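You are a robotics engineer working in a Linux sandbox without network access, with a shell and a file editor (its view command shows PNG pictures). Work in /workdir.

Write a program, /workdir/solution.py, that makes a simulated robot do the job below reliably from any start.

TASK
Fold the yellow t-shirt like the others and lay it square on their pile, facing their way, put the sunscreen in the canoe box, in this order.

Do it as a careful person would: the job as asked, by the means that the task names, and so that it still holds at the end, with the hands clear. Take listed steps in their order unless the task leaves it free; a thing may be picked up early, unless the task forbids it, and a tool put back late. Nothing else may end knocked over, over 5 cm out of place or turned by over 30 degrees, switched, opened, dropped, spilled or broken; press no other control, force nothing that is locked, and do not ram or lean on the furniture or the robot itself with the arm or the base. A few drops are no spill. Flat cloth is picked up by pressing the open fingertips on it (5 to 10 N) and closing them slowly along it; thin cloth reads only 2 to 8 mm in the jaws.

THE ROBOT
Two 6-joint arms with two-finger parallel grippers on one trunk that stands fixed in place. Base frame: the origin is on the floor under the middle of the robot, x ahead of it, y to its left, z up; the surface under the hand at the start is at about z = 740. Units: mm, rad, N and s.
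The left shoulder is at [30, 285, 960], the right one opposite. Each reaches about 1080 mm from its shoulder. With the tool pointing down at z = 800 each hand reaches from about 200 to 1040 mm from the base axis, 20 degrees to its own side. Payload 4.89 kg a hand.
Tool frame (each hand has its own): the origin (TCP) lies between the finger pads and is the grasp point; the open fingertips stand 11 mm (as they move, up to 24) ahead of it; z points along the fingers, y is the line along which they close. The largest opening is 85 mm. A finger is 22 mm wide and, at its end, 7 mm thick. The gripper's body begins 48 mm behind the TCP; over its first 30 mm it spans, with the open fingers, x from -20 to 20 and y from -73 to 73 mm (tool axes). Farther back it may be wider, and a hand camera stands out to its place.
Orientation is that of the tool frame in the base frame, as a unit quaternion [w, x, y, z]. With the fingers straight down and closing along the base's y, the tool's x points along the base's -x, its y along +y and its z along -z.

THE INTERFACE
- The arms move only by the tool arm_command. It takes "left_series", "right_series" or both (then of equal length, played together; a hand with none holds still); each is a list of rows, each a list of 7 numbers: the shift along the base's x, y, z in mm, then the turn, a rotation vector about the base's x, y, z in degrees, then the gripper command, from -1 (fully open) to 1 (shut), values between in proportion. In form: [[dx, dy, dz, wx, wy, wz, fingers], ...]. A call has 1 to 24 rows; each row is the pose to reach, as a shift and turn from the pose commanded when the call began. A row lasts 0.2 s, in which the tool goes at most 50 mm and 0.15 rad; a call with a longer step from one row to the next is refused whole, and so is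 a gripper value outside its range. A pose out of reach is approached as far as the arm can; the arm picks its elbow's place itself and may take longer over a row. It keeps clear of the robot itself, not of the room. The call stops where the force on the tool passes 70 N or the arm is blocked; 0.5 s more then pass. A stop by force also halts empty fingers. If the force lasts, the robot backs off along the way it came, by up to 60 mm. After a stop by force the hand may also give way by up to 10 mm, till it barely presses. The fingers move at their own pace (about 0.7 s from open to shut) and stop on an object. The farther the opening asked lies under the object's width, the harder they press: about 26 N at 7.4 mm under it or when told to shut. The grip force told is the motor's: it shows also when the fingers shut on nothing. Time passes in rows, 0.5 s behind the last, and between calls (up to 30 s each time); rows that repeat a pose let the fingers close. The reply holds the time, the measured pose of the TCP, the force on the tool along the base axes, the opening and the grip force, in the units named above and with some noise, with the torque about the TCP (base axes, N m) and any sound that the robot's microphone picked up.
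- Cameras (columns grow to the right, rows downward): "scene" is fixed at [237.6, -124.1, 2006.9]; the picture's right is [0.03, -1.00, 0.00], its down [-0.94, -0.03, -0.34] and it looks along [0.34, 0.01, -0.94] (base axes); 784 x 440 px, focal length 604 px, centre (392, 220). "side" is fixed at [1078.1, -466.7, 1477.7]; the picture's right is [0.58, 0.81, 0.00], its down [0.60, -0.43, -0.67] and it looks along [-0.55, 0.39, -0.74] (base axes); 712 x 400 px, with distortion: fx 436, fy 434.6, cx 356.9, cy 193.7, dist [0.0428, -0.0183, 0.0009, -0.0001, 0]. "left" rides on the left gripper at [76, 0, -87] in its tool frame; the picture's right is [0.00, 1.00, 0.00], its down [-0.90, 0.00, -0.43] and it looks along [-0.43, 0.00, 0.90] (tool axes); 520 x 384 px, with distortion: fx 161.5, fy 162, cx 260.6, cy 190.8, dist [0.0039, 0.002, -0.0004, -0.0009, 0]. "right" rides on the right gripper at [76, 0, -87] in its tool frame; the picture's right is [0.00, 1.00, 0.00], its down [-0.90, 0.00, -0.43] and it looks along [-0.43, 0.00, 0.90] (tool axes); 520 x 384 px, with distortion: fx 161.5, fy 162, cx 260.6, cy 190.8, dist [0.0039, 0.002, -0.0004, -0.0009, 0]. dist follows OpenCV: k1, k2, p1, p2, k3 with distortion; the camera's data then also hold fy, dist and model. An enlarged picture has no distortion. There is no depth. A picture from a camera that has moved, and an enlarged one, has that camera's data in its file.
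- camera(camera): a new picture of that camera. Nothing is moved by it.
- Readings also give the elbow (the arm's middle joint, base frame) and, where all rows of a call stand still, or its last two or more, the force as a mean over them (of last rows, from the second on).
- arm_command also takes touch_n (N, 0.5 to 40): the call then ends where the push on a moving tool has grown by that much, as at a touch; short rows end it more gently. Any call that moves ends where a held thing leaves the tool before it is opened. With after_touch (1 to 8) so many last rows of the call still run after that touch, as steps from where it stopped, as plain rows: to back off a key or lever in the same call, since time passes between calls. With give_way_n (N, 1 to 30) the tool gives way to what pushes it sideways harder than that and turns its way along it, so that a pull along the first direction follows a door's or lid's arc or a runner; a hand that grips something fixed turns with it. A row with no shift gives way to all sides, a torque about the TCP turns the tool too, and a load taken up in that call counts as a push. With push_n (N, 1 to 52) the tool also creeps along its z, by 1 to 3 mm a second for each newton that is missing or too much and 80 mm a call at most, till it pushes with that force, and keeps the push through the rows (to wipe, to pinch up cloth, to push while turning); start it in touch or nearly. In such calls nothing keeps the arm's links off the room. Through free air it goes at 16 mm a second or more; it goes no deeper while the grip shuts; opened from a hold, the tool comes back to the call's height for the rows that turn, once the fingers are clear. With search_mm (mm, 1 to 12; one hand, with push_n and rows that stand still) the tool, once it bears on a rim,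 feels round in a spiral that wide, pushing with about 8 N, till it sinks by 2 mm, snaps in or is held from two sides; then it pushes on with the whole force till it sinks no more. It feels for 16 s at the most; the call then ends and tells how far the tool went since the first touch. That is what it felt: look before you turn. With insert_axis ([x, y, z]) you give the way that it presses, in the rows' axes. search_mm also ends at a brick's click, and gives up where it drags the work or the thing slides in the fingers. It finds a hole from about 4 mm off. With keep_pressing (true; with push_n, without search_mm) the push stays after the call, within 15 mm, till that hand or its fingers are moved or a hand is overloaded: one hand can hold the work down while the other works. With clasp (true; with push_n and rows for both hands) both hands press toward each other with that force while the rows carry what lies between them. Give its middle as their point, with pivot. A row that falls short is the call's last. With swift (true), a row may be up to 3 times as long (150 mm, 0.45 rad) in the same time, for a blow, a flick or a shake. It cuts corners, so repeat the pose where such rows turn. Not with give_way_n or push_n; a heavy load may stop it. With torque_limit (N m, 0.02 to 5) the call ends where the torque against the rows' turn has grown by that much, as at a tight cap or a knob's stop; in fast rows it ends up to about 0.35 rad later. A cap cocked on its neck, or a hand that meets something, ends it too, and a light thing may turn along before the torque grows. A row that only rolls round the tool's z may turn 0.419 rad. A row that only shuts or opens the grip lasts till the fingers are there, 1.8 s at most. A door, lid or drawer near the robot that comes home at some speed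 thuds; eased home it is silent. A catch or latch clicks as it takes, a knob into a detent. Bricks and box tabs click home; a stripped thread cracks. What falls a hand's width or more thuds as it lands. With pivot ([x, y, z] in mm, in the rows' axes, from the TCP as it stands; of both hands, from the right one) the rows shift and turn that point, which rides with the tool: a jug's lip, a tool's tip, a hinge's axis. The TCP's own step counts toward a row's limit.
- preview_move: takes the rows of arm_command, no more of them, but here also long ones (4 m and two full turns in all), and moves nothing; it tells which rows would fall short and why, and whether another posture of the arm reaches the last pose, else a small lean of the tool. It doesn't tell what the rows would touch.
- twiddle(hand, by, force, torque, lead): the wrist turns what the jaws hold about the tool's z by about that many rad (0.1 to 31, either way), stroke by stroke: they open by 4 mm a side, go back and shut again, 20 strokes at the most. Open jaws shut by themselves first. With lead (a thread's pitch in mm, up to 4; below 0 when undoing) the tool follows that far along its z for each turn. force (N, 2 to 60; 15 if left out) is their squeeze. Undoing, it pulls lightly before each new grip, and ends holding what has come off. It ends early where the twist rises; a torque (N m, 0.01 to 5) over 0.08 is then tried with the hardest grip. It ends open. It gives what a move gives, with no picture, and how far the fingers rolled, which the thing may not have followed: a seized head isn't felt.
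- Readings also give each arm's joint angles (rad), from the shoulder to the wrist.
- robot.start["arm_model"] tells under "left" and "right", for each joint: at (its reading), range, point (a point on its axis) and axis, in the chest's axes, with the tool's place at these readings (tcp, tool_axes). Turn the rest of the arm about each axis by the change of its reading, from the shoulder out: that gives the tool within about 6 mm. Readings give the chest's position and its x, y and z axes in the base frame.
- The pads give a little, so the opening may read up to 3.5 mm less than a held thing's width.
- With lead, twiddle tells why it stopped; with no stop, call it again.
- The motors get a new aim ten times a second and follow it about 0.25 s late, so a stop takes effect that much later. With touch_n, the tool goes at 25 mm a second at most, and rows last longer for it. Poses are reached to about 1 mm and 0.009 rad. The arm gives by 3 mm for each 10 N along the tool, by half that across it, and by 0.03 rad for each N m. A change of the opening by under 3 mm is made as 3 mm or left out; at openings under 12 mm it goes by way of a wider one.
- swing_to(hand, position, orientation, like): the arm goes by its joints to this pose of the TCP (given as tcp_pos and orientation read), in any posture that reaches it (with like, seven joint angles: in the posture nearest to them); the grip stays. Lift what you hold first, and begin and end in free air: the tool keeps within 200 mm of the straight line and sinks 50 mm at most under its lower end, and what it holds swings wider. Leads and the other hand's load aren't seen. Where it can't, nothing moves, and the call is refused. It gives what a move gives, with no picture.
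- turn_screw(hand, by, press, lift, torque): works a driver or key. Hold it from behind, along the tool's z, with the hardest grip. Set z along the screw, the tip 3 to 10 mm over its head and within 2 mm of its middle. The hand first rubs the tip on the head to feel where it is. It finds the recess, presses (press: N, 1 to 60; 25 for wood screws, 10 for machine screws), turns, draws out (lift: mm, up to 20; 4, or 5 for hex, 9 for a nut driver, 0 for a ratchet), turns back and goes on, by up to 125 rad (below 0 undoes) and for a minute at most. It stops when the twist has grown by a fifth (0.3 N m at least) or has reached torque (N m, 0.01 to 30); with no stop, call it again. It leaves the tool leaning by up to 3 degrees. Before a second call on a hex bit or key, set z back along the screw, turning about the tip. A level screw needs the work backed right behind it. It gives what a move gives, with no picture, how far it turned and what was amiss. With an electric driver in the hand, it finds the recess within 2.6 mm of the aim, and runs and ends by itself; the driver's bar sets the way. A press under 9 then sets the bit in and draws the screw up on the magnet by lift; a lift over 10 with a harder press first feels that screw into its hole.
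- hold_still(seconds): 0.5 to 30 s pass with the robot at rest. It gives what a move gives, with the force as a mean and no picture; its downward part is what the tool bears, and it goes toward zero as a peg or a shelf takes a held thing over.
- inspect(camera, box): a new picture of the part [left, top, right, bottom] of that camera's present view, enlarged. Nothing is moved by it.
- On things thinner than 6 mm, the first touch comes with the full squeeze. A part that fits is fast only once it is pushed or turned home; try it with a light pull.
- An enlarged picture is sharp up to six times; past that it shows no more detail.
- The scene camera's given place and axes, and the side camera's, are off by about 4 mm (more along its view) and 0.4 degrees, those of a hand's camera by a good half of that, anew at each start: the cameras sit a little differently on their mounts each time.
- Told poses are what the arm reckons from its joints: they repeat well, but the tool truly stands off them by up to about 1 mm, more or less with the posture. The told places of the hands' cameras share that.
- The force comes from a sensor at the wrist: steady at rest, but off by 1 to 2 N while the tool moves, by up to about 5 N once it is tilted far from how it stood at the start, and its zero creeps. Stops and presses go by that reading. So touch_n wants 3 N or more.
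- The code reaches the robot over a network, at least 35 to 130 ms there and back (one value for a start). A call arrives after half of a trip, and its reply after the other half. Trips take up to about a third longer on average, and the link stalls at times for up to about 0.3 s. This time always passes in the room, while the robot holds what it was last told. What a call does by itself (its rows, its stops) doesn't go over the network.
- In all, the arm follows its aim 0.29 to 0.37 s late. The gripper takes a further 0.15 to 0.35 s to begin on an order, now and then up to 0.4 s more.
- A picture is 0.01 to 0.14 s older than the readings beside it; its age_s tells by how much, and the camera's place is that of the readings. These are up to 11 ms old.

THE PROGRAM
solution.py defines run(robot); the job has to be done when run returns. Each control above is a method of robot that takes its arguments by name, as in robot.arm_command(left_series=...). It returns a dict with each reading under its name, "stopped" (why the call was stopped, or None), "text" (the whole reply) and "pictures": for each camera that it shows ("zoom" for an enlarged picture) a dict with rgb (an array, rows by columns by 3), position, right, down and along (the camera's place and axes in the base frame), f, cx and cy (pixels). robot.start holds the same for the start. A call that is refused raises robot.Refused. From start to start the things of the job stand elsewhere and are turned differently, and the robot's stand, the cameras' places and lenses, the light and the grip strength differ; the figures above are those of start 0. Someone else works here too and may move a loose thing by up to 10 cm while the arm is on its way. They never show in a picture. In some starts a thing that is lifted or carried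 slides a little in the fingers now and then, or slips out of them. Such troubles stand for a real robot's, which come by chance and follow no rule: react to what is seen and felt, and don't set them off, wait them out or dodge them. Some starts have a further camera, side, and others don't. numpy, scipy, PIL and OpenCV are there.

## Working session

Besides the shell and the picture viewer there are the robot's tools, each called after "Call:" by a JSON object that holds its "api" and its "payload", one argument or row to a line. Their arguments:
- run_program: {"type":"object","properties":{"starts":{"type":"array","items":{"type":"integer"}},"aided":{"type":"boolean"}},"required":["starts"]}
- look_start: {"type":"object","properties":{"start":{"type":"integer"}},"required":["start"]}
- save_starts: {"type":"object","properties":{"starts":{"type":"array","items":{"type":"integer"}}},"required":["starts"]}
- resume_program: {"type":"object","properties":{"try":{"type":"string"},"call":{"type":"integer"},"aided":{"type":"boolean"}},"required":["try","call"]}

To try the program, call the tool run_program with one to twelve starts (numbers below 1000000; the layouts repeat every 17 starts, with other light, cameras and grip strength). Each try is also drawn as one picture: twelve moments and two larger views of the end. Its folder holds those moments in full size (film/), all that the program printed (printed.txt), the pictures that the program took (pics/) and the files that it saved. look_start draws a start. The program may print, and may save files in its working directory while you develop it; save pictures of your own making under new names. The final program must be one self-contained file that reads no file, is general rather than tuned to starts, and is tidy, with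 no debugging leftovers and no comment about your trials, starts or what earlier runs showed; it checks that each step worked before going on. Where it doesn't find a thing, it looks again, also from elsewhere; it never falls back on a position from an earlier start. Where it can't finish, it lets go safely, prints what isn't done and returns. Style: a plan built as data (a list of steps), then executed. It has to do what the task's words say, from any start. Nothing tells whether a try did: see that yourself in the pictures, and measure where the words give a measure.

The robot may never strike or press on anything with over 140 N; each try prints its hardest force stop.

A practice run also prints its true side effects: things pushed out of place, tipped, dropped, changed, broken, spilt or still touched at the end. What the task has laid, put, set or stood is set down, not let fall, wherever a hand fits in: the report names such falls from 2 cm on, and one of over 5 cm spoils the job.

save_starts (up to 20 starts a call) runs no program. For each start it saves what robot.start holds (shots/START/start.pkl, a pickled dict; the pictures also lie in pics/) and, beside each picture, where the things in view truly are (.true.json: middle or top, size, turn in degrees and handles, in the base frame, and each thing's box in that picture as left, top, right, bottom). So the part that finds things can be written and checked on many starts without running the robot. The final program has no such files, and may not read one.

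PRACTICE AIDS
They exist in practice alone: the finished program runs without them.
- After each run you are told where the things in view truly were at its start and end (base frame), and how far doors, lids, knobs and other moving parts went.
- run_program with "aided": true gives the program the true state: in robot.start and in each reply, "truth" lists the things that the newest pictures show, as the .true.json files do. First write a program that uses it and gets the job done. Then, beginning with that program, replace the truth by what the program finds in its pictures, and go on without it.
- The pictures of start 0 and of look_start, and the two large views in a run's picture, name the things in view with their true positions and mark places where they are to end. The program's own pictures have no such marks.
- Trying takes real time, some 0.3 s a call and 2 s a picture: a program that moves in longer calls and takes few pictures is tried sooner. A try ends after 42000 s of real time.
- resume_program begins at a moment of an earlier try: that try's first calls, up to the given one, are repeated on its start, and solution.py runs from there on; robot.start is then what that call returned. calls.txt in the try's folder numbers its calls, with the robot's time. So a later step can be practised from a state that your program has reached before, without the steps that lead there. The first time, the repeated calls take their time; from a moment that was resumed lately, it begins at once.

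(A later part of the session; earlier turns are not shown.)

```bash
cd /workdir; cat dev/m2.py
```

```text
class Table:
    """The table top's extent, as far as it has been seen."""

    def __init__(self, picture):
        self.top = False
        self.add(picture)

    def add(self, picture):
        view = TopView(picture, (600, 100), 900, 0)
        self.top = self.top | view.mask("table")
        solid = cv2.morphologyEx(self.top.astype(np.uint8), cv2.MORPH_OPEN, np.ones((9, 9), np.uint8))
        labels = cv2.connectedComponents(solid)[1]
        top = labels == np.bincount(labels[labels > 0], minlength=2).argmax()
        ends = [np.flatnonzero(top.sum(axis) > 0.25 * top.sum(axis).max())[[0, -1]] for axis in (0, 1)]
        self.low, self.high = view.corner + view.scale * np.array(ends).T

    def margin(self, points):
        """How far the outermost of the points lies inside the edges."""
        return min((points - self.low).min(), (self.high - points).min())


# ---------------------------------------------------------------- looking

LOOKOUTS = np.array([(700, 270), (860, 270), (470, 270), (740, 30)], float)    # of the left hand


class Job:
    """What the steps share: the robot, its arms and what has been seen so far."""

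    def __init__(self, robot):
        self.robot, self.arms = robot, Arms(robot)
        self.table = Table(robot.start["pictures"]["scene"])
        self.shirt = self.pile = self.pile_top = None
        self.cloth = None       # where the shirt was last seen or laid
        self.size = None        # the length and width that it is to have when folded
        self.emblem = None      # where on the folded shirt its print lies

    def picture(self, hand, wide=False):
        if wide:
            picture = self.robot.camera(camera=hand)["pictures"][hand]
            return {**picture, "rgb": picture["rgb"][:CLEAR_ROWS]}
        return self.robot.inspect(camera=hand, box=[110, 0, 410, CLEAR_ROWS])["pictures"]["zoom"]

    def over(self, hand, place, height, yaw):
        """The pose that has the hand's camera at this height, with the place amid its view."""
        pose = Pose(place + ray(yaw) * (CAMERA[0] - 0.1 * height), height + CAMERA[2] - TIP, yaw)
        return within_reach(hand, pose, ahead=pose.height)

    def search(self, hand, name, colour, level, areas):
        """Where a thing roughly is. Looks over the table from one place after another."""
        for place in LOOKOUTS * (1, SIDE[hand]):
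            self.arms.move(**{hand: [self.over(hand, place, 480, 0)]})
            view = TopView(self.picture(hand, wide=True), place, 650, level)
            self.table.add(view.picture)
            for blob in view.blobs(colour):
                if areas[0] < blob.area < areas[1] and self.table.margin(blob.middle) > 15 and view.surrounded(blob):
                    return blob.middle
        raise Trouble("the %s is not to be seen" % name)

    def find(self, hand, name, colours, place, radius, level, yaw, least, other=None):
        """Looks down on a thing near a place, again till all of it is in the middle of the
        view. What covers the other place, if one is given, is not the thing."""
        for _ in range(5):
            self.arms.move(**{hand: [self.over(hand, place, level + 1.75 * radius, yaw)]})
            view = TopView(self.picture(hand), place, 1.5 * radius, level)
            blobs = [b for b in view.blobs(*colours, least=least)
                     if self.table.margin(b.middle) > 0 and (other is None or b.depth_of(other) < -20)]
            blob = max(blobs, key=lambda b: b.depth_of(place), default=None)
            if blob and not blob.cut and np.linalg.norm(blob.middle - place) < 0.3 * radius:
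                return blob, view
            if blob is None or np.linalg.norm(blob.middle - place) < 0.1 * radius:
                radius = min(1.3 * radius, 340)
            place = blob.middle if blob else place
        raise Trouble("the %s is not to be seen whole" % name)

    def find_cloth(self, radius, level, turn=-90):
        blob, view = self.find("left", "shirt", ["yellow"], self.cloth.origin, radius, level,
                               self.cloth.heading + turn, 12000, self.pile.frame.origin)
        self.cloth = Frame(blob.middle, self.cloth.heading)
        return blob, view

    def find_pile(self, place, level):
        """The pile's top, heading from its collar to its fold, where most of its print is."""
        blob, view = self.find("left", "pile", ["yellow"], place, 170, level, -30, 12000)
        printed = [b.middle for b in view.blobs("white", "orange", least=300) if blob.depth_of(b.middle) > 0]
        facing = np.mean(printed, 0) - blob.middle if printed else vec(1, 0)
        headings = wrap(blob.rectangle()[0].heading + vec(0, 90, 180, 270))
        return Block(blob, max(headings, key=lambda heading: facing @ ray(heading))), view.picture

    def unmoved(self, hand, blob, place, colour=None):
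        """Whether a thing below a hand still covers the table where it was seen to,
        and, if its colour is given, no more than that."""
        view = TopView(self.picture(hand), place, 100, blob.height)
        changed = view.mask("table") & view.near(blob, -12)
        if colour:
            changed |= view.mask(colour) & ~view.near(blob, 12)
        note("  changed", changed.sum() * view.scale ** 2)
        return changed.sum() * view.scale ** 2 < 400


# ---------------------------------------------------------------- handling cloth

class Pinch:
    """A pinch on cloth. The fingers close along a bearing; the one ahead comes down on the
    anchor and stays there, unless the pinch is even, which gathers both sides to the anchor."""

    def __init__(self, anchor, toward, width, yaw_near, level=4, lean=(0, 0), even=False):
        yaw = min((toward - 90, toward + 90), key=lambda y: abs(wrap(y - yaw_near)))
        self.drift = ray(toward) * (0 if even else 0.5)     # of the hand, as the gap narrows
        self.pose = Pose(anchor - self.drift * width, level, yaw, width, lean)

    def opened(self, hand, further=0):
        pose = self.pose.but(xy=self.pose.xy + self.drift * further, width=self.pose.width + further)
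        return within_reach(hand, pose, ray(pose.yaw))


def press_and_shut(arms, pinches, further):
    """Presses the open fingertips on the cloth and shuts them along it."""
    poses = {hand: pinch.opened(hand, further) for hand, pinch in pinches.items()}
    arms.move(**{hand: [pose.but(height=pose.height + 35), pose, pose] for hand, pose in poses.items()})
    arms.play({hand: [arms.pose(hand)] * 2 for hand in poses}, push_n=7)
    tracks = {}
    for hand, pinch in pinches.items():
        now, wide = arms.pose(hand), poses[hand].width
        tracks[hand] = [now.but(xy=now.xy + pinch.drift * (wide - max(width, 4)), width=width)
                        for width in [*np.linspace(wide, 18, 4)[1:], 0, 0, 0, 0]]
    arms.play(tracks, push_n=7)
    slack = [hand for hand in pinches if arms.squeeze(hand) < 9 and arms.width(hand) > 4.5]
    if slack:
        arms.set_fingers(slack, [16, 0, 0])


def take_cloth(job, blob, pinches):
    """Pinches the cloth up. A hand that gets too little of it tries a wider pinch."""
    poses = {hand: pinch.opened(hand) for hand, pinch in pinches.items()}
    job.arms.move(**{hand: [pose.but(height=pose.height + 75)] for hand, pose in poses.items()})
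    if not all(job.unmoved(hand, blob, pose.xy) for hand, pose in poses.items()):
        raise Again("the shirt has been moved")
    empty = pinches
    for further in (0, 8, 16):
        if further:
            let_go(job, empty)
        press_and_shut(job.arms, empty, further)
        empty = {hand: pinch for hand, pinch in empty.items() if job.arms.width(hand) < 2}
        if not empty:
            return
        note("MISSED", *empty)
    let_go(job, pinches)
    raise Again("the fingers did not get hold of the shirt")


def carry(job, step, **ways):
    """Moves hands that hold the shirt, and makes sure that they still do."""
    job.arms.move(step, **ways)
    if not all(map(job.arms.holds, ways)):
        raise Trouble("the shirt slipped from the fingers")


def let_go(job, hands, width=26):
    """Opens the fingers a little and draws them back."""
    opened = {hand: job.arms.pose(hand).but(width=width) for hand in hands}
    clear = {hand: pose.but(xy=pose.back(50).xy, height=pose.height + 65) for hand, pose in opened.items()}
    job.arms.move(22, **{hand: [opened[hand]] * 4 + [clear[hand]] for hand in hands})


def arch(start, end, parts=8):
    """Poses over an arch, along which a flap stays almost taut as it is folded over."""
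    last, rise = 0.85 * np.pi, 0.45 * np.linalg.norm(end.xy - start.xy)
    poses = []
    for angle in np.linspace(0, last, parts + 1)[1:]:
        part = (1 - np.cos(angle)) / (1 - np.cos(last))
        pose = start.toward(end, part)
        poses.append(pose.but(height=pose.height + rise * (np.sin(angle) - part * np.sin(last))))
    return poses


def towing_slant(start, goal):
    """The side (a bearing in its own frame) by which to pull a flat thing from one frame to
    another, so that it comes round in one even curve."""
    slant = 0.0
    for _ in range(8):
        tails = [frame.origin - 90 * ray(frame.heading + slant) for frame in (start, goal)]
        slant = wrap(bearing(tails[1] - tails[0]) - (start.heading + goal.heading) / 2)
    return slant


def towing_path(start, goal, grip, spacing):
    """The way to pull a point (in a flat thing's own frame) so that the thing trails from one
    frame to another: the point's places, and the thing's headings there."""
    reach, slant = np.linalg.norm(grip), bearing(grip)
    trail = reach + 7000 / reach
    ways = [ray(frame.heading + slant) for frame in (start, goal)]
    tails = [frame.at(*grip) - trail * way for frame, way in zip((start, goal), ways)]
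    curve = CubicHermiteSpline([0, 1], tails, np.array(ways) * np.linalg.norm(tails[1] - tails[0]))
    parts = np.linspace(0, 1, 80)
    angles = np.degrees(np.unwrap(np.arctan2(*curve(parts, 1).T[::-1])))
    places = curve(parts) + trail * ray(angles).T
    gone = np.append(0, np.cumsum(np.linalg.norm(np.diff(places, axis=0), axis=1)))
    picks = np.searchsorted(gone, np.linspace(0, gone[-1], int(gone[-1] / spacing) + 2)[1:] - 1e-6)
    return places[picks], angles[picks] - angles[0] + start.heading


def stand_aside(job, hand):
    """Takes a hand out of the other one's way and view."""
    now = job.arms.pose(hand)
    if now.xy[1] * SIDE[hand] < 250 or now.height < 190:
        job.arms.move(**{hand: [now.but(height=max(now.height, 170), lean=(0, 0)),
                                Pose((580, 290 * SIDE[hand]), 220, np.clip(now.yaw, -90, 90))]})


# ---------------------------------------------------------------- the shirt

STRIP_HEADING = -12.0           # of the shirt lying face down, from its hem to its collar
ROUNDED_EDGES = vec(6, 9)       # length and width of the pile that its top does not show
BEND_LOSS = 37.0                # length of cloth that goes into the bend of the half fold


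def survey(job):
    """Finds the table, the open shirt and the pile, and measures the pile."""
    job.arms.move(**{hand: [job.over(hand, LOOKOUTS[0] * (1, SIDE[hand]), 480, 0)] for hand in HANDS})
    job.table.add(job.picture("right", wide=True))
    job.cloth = Frame(job.search("left", "shirt", "yellow", 0, (80000, 300000)), 0)
    pile, above = job.find_pile(job.search("left", "pile", "yellow", 30, (15000, 80000)), 30)
    now = job.arms.pose("left")
    job.arms.move(left=[now.but(xy=now.xy + 130 * ray(now.yaw - 90))])
    job.pile_top = level_seen_twice([above, job.picture("left")], pile.frame.origin)
    job.pile, _ = job.find_pile(pile.frame.origin, job.pile_top - 6)
    job.size = vec(job.pile.length, job.pile.width) + ROUNDED_EDGES


def turn_over(job):
    """Lifts the shirt by the ends of one fold line, so that this side falls in, turns it
    round and lays it face down with the hem toward the robot."""
    stand_aside(job, "right")
    blob, _ = job.find_cloth(300, 3, turn=0)
    shirt = job.shirt = OpenShirt(blob)
    frame, heading = shirt.frame, shirt.frame.heading
    note("  shirt", frame.origin, heading, shirt.length, shirt.half_hem, shirt.half_span, shirt.tip_u, shirt.lopsided)
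    if shirt.lopsided > 15:
        raise Trouble("the shirt does not lie open")
    fold = job.size[1] / 2 + 8
    shoulder, hem = frame.at(shirt.shoulder_u(fold) + 14, fold), frame.at(shirt.length - 16, fold)
    hem_yaw = arm_geometry("left", Pose(hem, 0, 0))[0] - 166
    pinches = {"right": Pinch(shoulder, heading + 90, 36, heading, lean=15 * frame.u, even=True),
               "left": Pinch(hem, hem_yaw + 90, 36, hem_yaw, even=True)}
    job.arms.move(left=[Pose(hem, 150, hem_yaw, 36)], right=[Pose(shoulder - 250 * frame.v, 150, heading, 36)])
    take_cloth(job, blob, pinches)

    half, middle = np.linalg.norm(hem - shoulder) / 2 + 3, (hem + shoulder) / 2
    left_limit = min(frame.origin[1] + 160, job.pile.blob.outline[:, 1].min() - 75)
    laid = Frame((max(360, job.table.low[0] + 105) + half * ray(STRIP_HEADING)[0],
                  left_limit - half * ray(STRIP_HEADING)[1]), STRIP_HEADING)
    drop, about = shirt.half_span + fold, STRIP_HEADING + 180
    lifting = [(middle - 15, heading, 45),
               (vec(min(middle[0] - 40, laid.origin[0] + 100), middle[1] - 40), heading + 22, 230)]
    turning = [(laid.at(30, -165), about / 2, drop + 50), (laid.at(40, -drop), about - 25, drop + 40),
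               *[(laid.at(0, -drop - 100), about, drop + 18)] * 4]
    laying = [(laid.at(0, v), about, height)
              for v, height in ((6 - drop, drop - 50), (-203, 175), (-93, 80), (-30, 30), (0, 16))]
    for keys, step in ((lifting, 28), (turning, 35), (laying, 22)):
        carry(job, step, **{
            hand: [Pose(place + SIDE[hand] * half * ray(angle), height, pinch.pose.yaw + angle - heading,
                        lean=pinch.pose.lean if keys is lifting else (0, 0)) for place, angle, height in keys]
            for hand, pinch in pinches.items()})
    let_go(job, HANDS)
    job.cloth = Frame(laid.at(0, -135), STRIP_HEADING)


def fold_side(job):
    """Folds the other side in, by the hem's corner and the sleeve's end."""
    stand_aside(job, "right")
    blob, shirt = job.find_cloth(235, 5)[0], job.shirt
    edge = left_edge(blob, job.cloth.heading)
    heading, fold = edge.heading, -job.size[1]
    corner, tip = blob.farthest(-edge.u - edge.v), blob.farthest(0.25 * edge.u - edge.v)
    collar_u, (hem_u, hem_v) = edge.local(blob.outline)[:, 0].max(), edge.local(corner)
    flap = fold - hem_v
    note("  flap", flap, "tip", edge.local(tip) - (collar_u, 0), "length", collar_u - hem_u)
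    if abs(collar_u - hem_u - shirt.length) > 40 or not 35 < flap < 110:
        raise Trouble("the shirt did not come to lie flat with one side folded in")
    take_cloth(job, blob, {
        "left": Pinch(corner + 13 * edge.u + 26 * edge.v, heading + 90, 38, heading),
        "right": Pinch(tip + 33 * ray(heading + 103), heading + 103, 42, heading + 120)})
    ways = {}
    for hand, u, free, height, lean in (
            ("left", hem_u + 10, flap - 26, 30, 50),
            ("right", collar_u - shirt.tip_u - 7, flap + shirt.half_span - shirt.half_hem - TUNE["pull"], TUNE["high"], TUNE["tilt"])):
        start, reach = job.arms.pose(hand), np.sqrt(max(free ** 2 - (height - 10) ** 2, 0))
        ways[hand] = arch(start, start.but(xy=edge.at(u, fold + reach), height=height, lean=lean * edge.v))
    carry(job, 22, **ways)
    let_go(job, HANDS, 30)
    job.cloth = Frame(edge.at(collar_u - shirt.length / 2, fold / 2), heading)


def fold_in_half(job):
    """Folds the shoulders over toward the hem, which brings the front and the collar on top."""
    stand_aside(job, "right")
    strip = Block(job.find_cloth(190, 8)[0], job.cloth.heading)
    frame = job.cloth = strip.frame
    if abs(strip.width - job.size[1]) > 35 or abs(strip.length - job.shirt.length) > 45:
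        raise Trouble("the shirt's sides are not folded in evenly")
    wide = TUNE["wide"]
    across = {"left": strip.width / 2 - 18, "right": TUNE["aside"] - strip.width / 2}
    along = {hand: strip.end_u(v) - TUNE["inset"] - wide for hand, v in across.items()}
    note("  depth", *(strip.length / 2 - u for u in along.values()))
    take_cloth(job, strip.blob, {
        hand: Pinch(frame.at(along[hand], across[hand]), frame.heading + 180, wide,
                    frame.heading - SIDE[hand] * 90, 8, frame.u * TUNE["dip"][hand == "right"]) for hand in HANDS})
    fold_u = strip.length / 2 - BEND_LOSS - job.size[0]
    ways = {}
    for hand in HANDS:
        start = job.arms.pose(hand)
        end = frame.at(2 * fold_u + BEND_LOSS - frame.local(start.xy)[0] + 2 + TUNE["short"] + TUNE["skew"] * SIDE[hand], across[hand] + 2 * SIDE[hand])
        ways[hand] = arch(start, start.but(xy=end, height=TUNE["height"], lean=-TUNE["lean"] * frame.u), 10)
    carry(job, 23, **ways)
    let_go(job, HANDS)
    job.cloth = Frame(frame.at(fold_u - job.size[0] / 2, 0), frame.heading)


def find_package(job):
    """The folded shirt's outline. Its place is reckoned from the fold, which lies firmest."""
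    blob, view = job.find_cloth(160, 22)
    package = Block(blob, job.cloth.heading)
    job.cloth = Frame(package.frame.at((package.length - job.size[0]) / 2, 0), package.frame.heading)
    if max(abs(vec(package.length, package.width) - job.size)) > 45:
        raise Trouble("the folded shirt is not of the pile's size")
    job.emblem = job.cloth.local(emblem_on(blob, view))
    note("  emblem", job.emblem)
    return package


def emblem_on(blob, view):
    """The middle of the white part of the print."""
    for patch in view.blobs("white", least=300):
        if blob.depth_of(patch.middle) > 0:
            return patch.middle
    raise Trouble("the shirt's front does not show")


def edge_grip(job, slant):
    """The point near the folded shirt's edge, at a bearing in its own frame, to pull it by."""
    return ray(slant) * min((job.size / 2 - 30) / (abs(ray(slant)) + 1e-6))


def line_up(job):
    """Draws the folded shirt over the table till it lies before the pile, facing its way."""
    stand_aside(job, "right")
    job.pile, _ = job.find_pile(job.pile.frame.origin, job.pile_top - 6)
    package, pile, gap = find_package(job), job.pile.frame, job.size[0] + 45
    corners = np.array([(u, v) for u in (-0.5, 0.5) for v in (-0.5, 0.5)]) * job.size
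    for slant in range(TUNE["slant"], 60, 4):
        goal = Frame(pile.at(-gap, -gap * np.tan(np.radians(slant))), pile.heading)
        if job.table.margin(np.array([goal.at(*corner) for corner in corners])) > 0:
            break
    frame = job.cloth
    note("  to go", frame.local(goal.origin), goal.heading - frame.heading, towing_slant(frame, goal))
    if abs(wrap(goal.heading - frame.heading)) < 12 and np.linalg.norm(goal.origin - frame.origin) < 60:
        return
    grip = edge_grip(job, towing_slant(frame, goal))
    take_cloth(job, package.blob, {"left": Pinch(frame.at(grip[0], grip[1] - 4), frame.heading - 90, 45,
                                                 frame.heading, level=12, lean=10 * frame.v)})
    carry(job, 25, left=[Pose(place, 24, heading) for place, heading in zip(*towing_path(frame, goal, grip, 20))])
    let_go(job, ["left"], 30)
    job.cloth = goal


def lay_on_pile(job):
    """Lifts a corner of the fold and draws the shirt up onto the pile."""
    pile = job.pile = job.find_pile(job.pile.frame.origin, job.pile_top - 6)[0]
    package = find_package(job)
    frame, anchor, aside = job.cloth, job.size[0] / 2 - 36, package.width / 2 - 26
    slant = np.clip(towing_slant(frame, pile.frame), -60, 60)
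    grip = vec(anchor, np.clip(anchor * np.tan(np.radians(slant)), -aside, aside))
    note("  grip", grip, slant)
    take_cloth(job, package.blob, {"left": Pinch(frame.at(*grip), frame.heading + 180, 45, frame.heading - 90,
                                                 level=12, lean=10 * frame.u)})
    goal = Frame(pile.frame.at(*TUNE["aim"]), pile.frame.heading - 2)
    places, headings = towing_path(frame, goal, grip, TUNE["pace"])
    poses = []
    for place, heading in zip(places, headings):
        rising = np.interp(-pile.blob.depth_of(place), [35, 145], [job.pile_top + 76, 35])
        if pile.blob.depth_of(place) > -35:
            rising += TUNE["over"]
        sinking = job.pile_top + np.interp(np.linalg.norm(places[-1] - place), [0, 25, 110, 190],
                                           [26, 34, 49 + TUNE["over"], 79 + TUNE["over"]])
        poses.append(Pose(place, min(rising, sinking), heading - 90))
    carry(job, TUNE["pace"] + 7, left=poses)
    let_go(job, ["left"], 30)


def square_up(job):
    """Measures how the shirt lies on the pile, and draws it into place if it is off."""
    pile = job.pile.frame
    blob, view = job.find("left", "shirt", ["yellow"], pile.origin, 170, job.pile_top + 22, pile.heading - 90, 12000)
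    off = pile.local(emblem_on(blob, view)) - job.emblem
    top = Block(blob, pile.heading)
    note("stack", off, "union", pile.local(top.frame.origin), top.length, top.width, top.frame.heading - pile.heading)
    if max(abs(off)) < 16:
        return
    slant = bearing(-off)
    grip, inward = edge_grip(job, slant), pile.heading + 90 * round(slant / 90) + 180
    take_cloth(job, blob, {"left": Pinch(pile.at(*(off + grip)), inward, 45, pile.heading - 45, job.pile_top + 12)})
    now = job.arms.pose("left")
    carry(job, 12, left=[now.but(height=now.height + 15), now.but(xy=pile.at(*(grip + 5 * ray(slant))), height=now.height + 15)])
    let_go(job, ["left"], 30)
    raise Again("the shirt does not lie square on the pile")


# ---------------------------------------------------------------- the sunscreen

BOTTLE_HEIGHT, BOTTLE_WIDTH, BOX_HEIGHT = 98.0, 38.0, 55.0


def find_box(job, place=None):
    if place is None:
        place = job.search("right", "canoe box", "green", BOX_HEIGHT, (6000, 40000))
    return job.find("right", "canoe box", ["green"], place, 150, BOX_HEIGHT, 0, 6000)


def is_filled(box, view):
    """Whether the sunscreen shows inside the box's rim."""
    return any(box.depth_of(blob.middle) > 8 for blob in view.blobs("orange", least=150))


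def bottle_in(view, place, colours):
    """The patch of these colours, of the bottle's size at most, that is nearest to a place."""
    blobs = [blob for blob in view.blobs(*colours, least=200, gap=2 if len(colours) == 1 else 16)
             if blob.area < 6000 and blob.depth_of(place) > -60]
    if not blobs:
        raise Again("the sunscreen has gone from its place")
    return max(blobs, key=lambda blob: blob.depth_of(place))


def bottle_top(picture, place, standing):
    """The outline of the bottle's cap, or of all of it if it lies on its side."""
    colours, level = (["white"], BOTTLE_HEIGHT) if standing else (["white", "orange"], BOTTLE_WIDTH / 2)
    return bottle_in(TopView(picture, place, 110, level), place, colours)


def find_bottle(job):
    """Looks straight down on the bottle: its outline, and whether it stands."""
    place = job.search("right", "sunscreen", "orange", 40, (150, 6000))
    for _ in range(3):
        yaw = 90 if place[1] < -LOOKOUTS[0][1] else -90
        job.arms.move(right=[Pose(place + CAMERA[0] * ray(yaw), 150, yaw)])
        picture = job.picture("right")
        blob = bottle_in(TopView(picture, place, 110, 60), place, ["orange", "white"])
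        place, looked_at = blob.middle, place
        if np.linalg.norm(place - looked_at) < 12:
            break
    _, length, width = blob.rectangle()
    standing = length < 1.8 * width
    note("  bottle", place, length, width)
    return bottle_top(picture, place, standing), standing


def box_sunscreen(job):
    """Takes the bottle from above and sets it down in the middle of the box."""
    arms = job.arms
    stand_aside(job, "left")
    box, view = find_box(job)
    if is_filled(box, view):
        return
    bottle, standing = find_bottle(job)
    place, box_heading = bottle.rectangle()[0], box.rectangle()[0].heading
    if standing:
        height, yaw = BOTTLE_HEIGHT - 60, box_heading % 180 - 90
    else:
        height, yaw = 3.0, (place.heading + 90) % 180 - 90
    clear = height + BOX_HEIGHT + 40
    lean = max((within_reach("right", Pose(spot, clear + 20, yaw), ahead=-TIP).lean
                for spot in (place.origin, box.middle)), key=np.linalg.norm)

    def holding(spot, level, heading=yaw, width=None):
        return Pose(spot, level, heading, width).back(TIP).but(lean=lean).back(-TIP)

    grip = holding(place.origin, height, width=72)
    arms.move(right=[grip.back(105)])
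    seen = bottle_top(job.picture("right"), place.origin, standing)
    note("  at hover", seen.middle - place.origin, seen.area, bottle.area)
    if seen.depth_of(place.origin) < -2:
        raise Again("the sunscreen has been moved")
    if not arms.feel_way(right=grip):
        arms.set_fingers(["right"], [50, 0, 0])
    if abs(arms.width("right") - BOTTLE_WIDTH) > 8:
        let_go(job, ["right"], OPEN)
        raise Again("the fingers did not get hold of the sunscreen")

    try:
        arms.move(30, right=[holding(place.origin, clear)])
        for _ in range(3):
            spot = box.rectangle()[0]
            heading = yaw if standing else yaw + (spot.heading - yaw + 90) % 180 - 90
            arms.move(30, right=[holding(spot.origin, clear, heading)])
            if job.unmoved("right", box, spot.origin, "green"):
                break
            box, _ = find_box(job, spot.origin)
        else:
            raise Trouble("the canoe box does not stay in its place")
        arms.feel_way(right=holding(spot.origin, height - 12, heading))
    except Trouble:
        arms.set_fingers(["right"], [0, 0])
        if arms.holds("right"):
            raise
    let_go(job, ["right"], BOTTLE_WIDTH + 16)
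    if not is_filled(*find_box(job, box.middle)):
        raise Again("the sunscreen slipped from the fingers")


# ---------------------------------------------------------------- the plan

PLAN = [
    ("find the shirt and the pile", survey),
    ("fold one side in and turn the shirt over", turn_over),
    ("fold the other side in", fold_side),
    ("fold the shirt in half", fold_in_half),
    ("line the shirt up with the pile", line_up),
    ("lay the shirt on the pile", lay_on_pile),
    ("square it up with the pile", square_up),
    ("put the sunscreen in the canoe box", box_sunscreen),
]


def perform(job, step, attempts=4):
    for left in reversed(range(attempts)):
        try:
            return step(job)
        except Again as again:
            note("AGAIN", again)
            if not left:
                raise


def give_up(job):
    """Sets down whatever is held and lifts the hands clear."""
    holding = [hand for hand in HANDS if job.arms.holds(hand)]
    if holding:
        job.arms.feel_way(**{hand: job.arms.pose(hand).but(height=10) for hand in holding})
        let_go(job, holding, 60)
    poses = {hand: job.arms.pose(hand) for hand in HANDS}
    job.arms.move(**{hand: [pose.but(height=max(pose.height, 180))] for hand, pose in poses.items()})


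def run(robot):
    job = Job(robot)
    for number, (name, step) in enumerate(PLAN):
        try:
            perform(job, step)
        except (Trouble, robot.Refused) as trouble:
            print("Could not %s: %s." % (name, trouble))
            print("Not done:", "; ".join(name for name, _ in PLAN[number:]) + ".")
            try:
                give_up(job)
            except (Trouble, robot.Refused) as further:
                print("The hands are not clear: %s." % further)
            return
    print("The shirt lies folded on the pile, and the sunscreen is in the canoe box.")
```

```bash
cd /workdir; cat dev/d1.py dev/b4.py dev/build.py dev/sum.sh dev/world.py dev/fake.py; ls runs runs/* | head -80; ls shots
```

```text
# ======================= dev runner
import time, json
LOG = open('log.txt', 'w')
def fmt(a): return np.round(a, 1).tolist() if isinstance(a, (np.ndarray, float, np.floating)) else a
def note(*a): print(*map(fmt, a), file=LOG, flush=True)
TUNE = dict(pull=46, high=62, tilt=25, inset=-5, wide=37, aside=12, dip=(2, 4), short=20, skew=3, height=58, lean=10, slant=38, aim=(11, 5), pace=38, over=0)
_play = Arms.play
def play(s, tracks, **kw):
    try: _play(s, tracks, **kw)
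    finally:
        r = s.reading
        note('  t=%.1f' % r['clock'], kw or '', r.get('stopped') or '', *['| %s (%d %d) h%d y%d F%s w%.1f g%.0f' % (h[0], *s.pose(h).xy, s.pose(h).height, s.pose(h).yaw, np.round(r[h + '_force']).astype(int).tolist(), s.width(h), s.squeeze(h)) for h in tracks], r.get('sound') or '')
Arms.play = play
TRUTH = {}
class Spy:
    def __init__(s, robot): s.r = robot; s.start = robot.start; s.Refused = robot.Refused
    def __getattr__(s, k):
        def call(**kw):
            out = getattr(s.r, k)(**kw)
            if k in ('camera', 'inspect'):
                for t in sorted([t for t in out.get('truth') or [] if 'centre' in t], key=lambda t: t['centre'][2]): TRUTH[t['name']] = {a: b for a, b in t.items() if a not in ('name', 'box')}
            return out
        return call
_find = Job.find
def find(s, hand, name, *a):
    blob, view = _find(s, hand, name, *a)
    key = {'shirt': 'yellow t-shirt', 'pile': 'folded yellow t-shirt', }.get(name, name)
    note('FOUND', name, blob.middle, round(blob.area), json.dumps(TRUTH.get(key)))
    return blob, view
Job.find = find
_block = Block.__init__
def block(s, *a):
    _block(s, *a); note('  block', s.frame.origin, s.frame.heading, s.length, s.width)
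Block.__init__ = block
def layout_of(job):
    return min(SHIRTS, key=lambda i: np.hypot(*(job.pile.frame.origin - SHIRTS[i][1])) + .5 * np.hypot(*(job.cloth.origin - SHIRTS[i][0])))
_run, _perform = run, perform
def run(robot, hook=None):
    global perform
    t0 = time.time()
    def perform(job, step):
        if hook: hook(step.__name__, job)
        note('STEP', step.__name__, round(time.time() - t0))
        try: _perform(job, step)
        except Trouble as e: note('TROUBLE', e); raise
        except Exception as e:
            import traceback; note(traceback.format_exc()); raise Trouble('CRASH ' + repr(e)[:150])
        if step.__name__ == 'survey': i = layout_of(job); TUNE.update(VARIANTS.get(i, {})); note('layout', i, VARIANTS.get(i, {}))
        if step.__name__ == 'survey': note('pile top', job.pile_top, 'size', job.size, 'table', job.table.low, job.table.high)
    _run(Spy(robot))
    note('END', json.dumps(TRUTH))
H=dict(high=82,tilt=38); A=dict(aside=18,dip=(2,6)); O=dict(over=25)
VARIANTS={1:{},2:{**H,**O},5:{**A},6:{**H,**A},7:{**O},8:{**H},9:{**A,**O},10:{**H,**A,**O},11:{},13:{**H,**O},14:{**A,**O},16:{**H,**A}}
import sys,json
L=json.load(open('/workdir/dev/layouts.json'))
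src=''.join(open(f'/workdir/dev/{n}.py').read() for n in ('m0','m1','m2','d1'))
src+='SHIRTS=%r\n'%{int(i):[v[k]['centre'][:2] for k in ('shirt','pile')] for i,v in L.items()}+open(sys.argv[1]).read()
open(sys.argv[2] if len(sys.argv)>2 else '/workdir/solution.py','w').write(src)
#!/bin/bash
# dev/sum.sh RUN : stage sheets + short log summary
R=$1
python dev/stage.py $R fold_side all /tmp/s1.png & python dev/stage.py $R fold_in_half all /tmp/s2.png & python dev/stage.py $R line_up all /tmp/s3.png & python dev/stage.py $R square_up all /tmp/s4.png & wait
for d in runs/${R}_start*; do echo -n "${d##*start} "; grep -hE "AGAIN|MISSED|TROUBLE|^stack|Traceback" $d/log.txt | cut -c1-70 | tr '\n' ';'; sed -n '/STEP fold_in_half/,/STEP line_up/p' $d/log.txt | grep -E "push_n" | grep -oE "w[0-9.]+ g[0-9]+" | grep -vE "^w(3[0-9]|4[0-9]|5[0-9])\." | tr '\n' ' '; echo; done
"""fake robot + painted world, to run the whole plan offline"""
import sys,json,os; sys.path.insert(0,'/workdir/dev'); os.chdir('/tmp')
import numpy as np, cv2, fake, vis
L=json.load(open('/workdir/dev/layouts.json'))
TAB=(100,118,132);YEL=(215,160,50);ORA=(200,90,25);WH=(225,220,210);GR=(30,60,45)
def rot(a): a=np.radians(a); return np.array([[np.cos(a),np.sin(a)],[-np.sin(a),np.cos(a)]])
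def poly(pts,o,a,h): p=np.array(pts,float)@rot(a)+o[:2]; return np.c_[p,np.full(len(p),740+h)]
def rect(l,w): return [(-l/2,-w/2),(l/2,-w/2),(l/2,w/2),(-l/2,w/2)]
def disc(r,u=0): return [(u+r*np.cos(t),r*np.sin(t)) for t in np.arange(0,6.28,.3)]
HALF=[(12,0),(0,52),(42,165),(100,252),(184,197),(172,166),(446,166)]
class World(fake.Fake):
    def __init__(s,i):
        super().__init__(i); s.l=l=L[str(i)]; t=l['shirt']; n=np.array(t['neck'][:2]); d=np.mean(t['own_corners'][:2],0)[:2]-n; a=np.degrees(np.arctan2(d[1],d[0]))
        s.start=dict(s.start,truth=[t,l['box']]); s.near={0:249,1:285,5:241,6:291,7:241,9:291,12:241,13:291,15:291}.get(i,191); s.left={0:750,1:708,3:750,7:745}.get(i,798)
        s.shirt=poly(HALF+[(u,-v) for u,v in HALF[::-1]],n-12*d/np.linalg.norm(d),a,3)
    def shapes(s):
        l=s.l; C,pa=np.array(l['pile']['centre']),l['pile']['yaw']-90; b=np.array(l['bottle']['centre'])
        return [(TAB,poly(rect(750,1300),np.array([s.near+375,s.left-650]),0,0)),(YEL,poly(rect(220,178),C,pa,31)),(WH,poly(disc(27,15),C,pa,40)),(GR,poly(disc(14,70),C,pa,40)),(YEL,s.shirt),(WH,getattr(s,'emb',np.zeros((3,3)))),
          (GR,poly(rect(150,110),np.array(l['box']['centre']),l['box']['yaw'],55))]+[(ORA,poly(disc(19),b,0,h)) for h in range(0,76,5)]+[(WH,poly(disc(12),b,0,h)) for h in (80,86,92,98)]
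    def render(s,h,box):
        p,R=s.pr(h); k=520/(box[2]-box[0])
        c=dict(position=p+R.apply([76,0,-87]),right=R.apply([0,1,0]),down=R.apply([-.9027,0,-.4302]),along=R.apply([-.4302,0,.9027]),f=161.5*k,cx=(260-box[0])*k,cy=(191-box[1])*k)
        im=np.full((int((box[3]-box[1])*k),520,3),(110,90,65),np.uint8)
        for col,P in s.shapes():
            P=np.vstack([np.linspace(a,b,12) for a,b in zip(P,np.roll(P,-1,0))]); P=P[(P-c['position'])@c['along']>30]
            if len(P)>2: cv2.fillPoly(im,[np.round(vis.project(c,P)*16).astype(np.int32)],col,cv2.LINE_AA,4)
        return dict(c,rgb=im)
    def camera(s,camera): return dict(s.r,pictures={camera:s.render(camera,[0,0,520,384])})
    def inspect(s,camera,box): return dict(s.r,pictures={'zoom':s.render(camera,box)})
    def arm_command(s,**kw):
        r=super().arm_command(**kw)
        if s.tag=='box_sunscreen':
            if r['right_width']<5: r['right_width']=37; s.held=True
            elif getattr(s,'held',0): s.l['bottle']['centre']=list(r['right_tcp_pos']); s.held=False
        return r
    def hook(s,name,job):
        s.tag=name; c=job.cloth
        if name=='fold_side':
            e=c.at(3,135); s.shirt=poly([(-215,0),(205,0),(225,-40),(215,-90),(225,-140),(180,-235),(120,-325),(45,-280),(45,-245),(-215,-258)],e,c.heading-1,5)
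        if name=='fold_in_half': s.shirt=poly(rect(440,182),c.at(10,0),c.heading,8)
        if name in('line_up','lay_on_pile'):
            s.shirt=poly(rect(224,182),c.origin,c.heading,22); s.emb=poly(disc(27,8),c.origin,c.heading,22)
        if name=='square_up': f=job.pile.frame; o=f.at(*eval(os.environ.get('OFF','(0,0)'))); s.shirt=poly(rect(224,182),o,f.heading,60); s.emb=poly(disc(27,8),o,f.heading,60)
if __name__=='__main__':
    src=open(sys.argv[1]).read()
    for i in (eval(sys.argv[2]) if len(sys.argv)>2 else range(17)):
        g={}; exec(compile(src,sys.argv[1],'exec'),g); w=World(i); paths=[]
        tp=g['towing_path']
        def spy(start,goal,grip,sp):
            P,H=tp(start,goal,grip,sp); C,pa=np.array(w.l['pile']['centre'][:2]),w.l['pile']['yaw']-90
            gap=1e3
            for p,h in zip(P,H):
                c=p-grip@rot(h); R=poly(rect(224,182),c,h,0)[:,:2]; R=np.vstack([np.linspace(a,b,15) for a,b in zip(R,np.roll(R,-1,0))])
                q=np.abs((R-C)@rot(pa).T)-[114,95]; gap=min(gap,np.linalg.norm(np.maximum(q,0),axis=1).min())
            paths.append('from %s to %s grip %s n%d head %d..%d gap %d'%(start.origin.round(),goal.origin.round(),grip.round(),len(P),H.min(),H.max(),gap)); return P,H
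        g['towing_path']=spy
        g['run'](w,w.hook); print(i,'t=%d'%w.t,w.report(),*paths,sep='\n   ')
"""kinematic stand-in for the robot: checks row limits, joint limits and gaps between the arms"""
import sys,pickle; sys.path.insert(0,'/workdir/dev')
import numpy as np, kin
from scipy.spatial.transform import Rotation as Rot
class Fake:
    class Refused(Exception): pass
    def __init__(s,i=0,quiet=False):
        s.start=pickle.load(open(f'/workdir/shots/{i}/start.pkl','rb')); s.r=dict(s.start); s.t=0; s.tag=''; s.quiet=quiet; s.worst={}; s.q={}
    def pr(s,h):
        w,x,y,z=s.r[h+'_orientation']; return np.array(s.r[h+'_tcp_pos']),Rot.from_quat([x,y,z,w])
    def note(s,k,v,info=''):
        k=(s.tag,k)
        if k not in s.worst or v<s.worst[k][0]: s.worst[k]=(round(float(v),2),info)
    def arm_command(s,left_series=None,right_series=None,**kw):
        ser={'left':left_series,'right':right_series}; p0={h:s.pr(h) for h in ser}; cur=dict(p0); s.r=dict(s.r)
        n=len(left_series or right_series); assert 1<=n<=24
        if left_series and right_series: assert len(left_series)==len(right_series)
        for i in range(n):
            P={}
            for h,rows in ser.items():
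                if rows:
                    r=rows[i]; p=p0[h][0]+r[:3]; R=Rot.from_rotvec(r[3:6],degrees=True)*p0[h][1]
                    s.note('step',50-np.linalg.norm(p-cur[h][0])); s.note('turn',.15-(R*cur[h][1].inv()).magnitude())
                    cur[h]=(p,R); w=(1-r[6])/2*85
                    s.r[h+'_width']=max(w,3.3); s.r[h+'_grasp_force']=25 if w<1 else 0
                q,P[h],d=kin.ik(h,*cur[h])
                s.note('reach',815-d,h); m=np.minimum(q-kin.LIM[:,0],kin.LIM[:,1]-q); m[2]=kin.LIM[2,1]-q[2]
                if h in s.q and abs(q[5]-s.q[h][5])>1: s.note('joint',-9,h+' wraps')
                s.q[h]=q
                s.note('joint',m.min(),f'{h} j{m.argmin()}'); g=kin.selfgap(P[h],h); s.note('self',g[0],h+' '+g[1])
                s.note('low',min(P[h][k][2] for k in ('cam','fl','w2','w1','w0'))-740,h)
            g=kin.gap(P['left'],P['right']); s.note('gap',g[0],g[1])
        for h in ser:
            p,R=cur[h]; q=R.as_quat(); s.r[h+'_tcp_pos']=p.tolist(); s.r[h+'_orientation']=[q[3],q[0],q[1],q[2]]
        s.t+=n*.2+.5; s.r['clock']=s.t; s.r['stopped']=None
        return s.r
    def camera(s,camera): return dict(s.r,truth=s.truth())
    def inspect(s,camera,box): return dict(s.r,truth=s.truth(),pictures={'zoom':None})
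    def truth(s): return []
    def report(s,lim=dict(step=0,turn=0,reach=8,joint=.05,self=15,gap=30,low=50)):
        return {k:v for k,v in s.worst.items() if v[0]<lim[k[1]]}
runs:
002_start0
003_start0
003_start3
004_start0
006_start0
006_start17
006_start20
006_start34
006_start51
006_start68
007_start0
008_start0
008_start17
008_start20
008_start34
008_start37
008_start51
008_start54
008_start68
008_start71
009_start0
009_start1
009_start2
009_start3
009_start4
009_start5
009_start6
009_start7
009_start8
010_start10
010_start11
010_start12
010_start13
010_start14
010_start15
010_start16
010_start9
011_start0
011_start1
011_start10
011_start12
011_start14
011_start15
011_start2
011_start3
011_start4
011_start5
011_start6
011_start9
012_start15
013_start0
013_start1
013_start10
013_start12
013_start14
013_start15
013_start2
013_start3
013_start4
013_start5
013_start6
013_start9
014_start100
014_start101
014_start103
014_start104
014_start105
014_start106
014_start107
014_start108
014_start109
014_start110
014_start111
015_start119
015_start120
015_start122
015_start125
015_start126
015_start127
0
1
10
11
12
13
14
15
16
17
2
20
3
34
37
4
5
51
54
6
68
7
71
8
9
```

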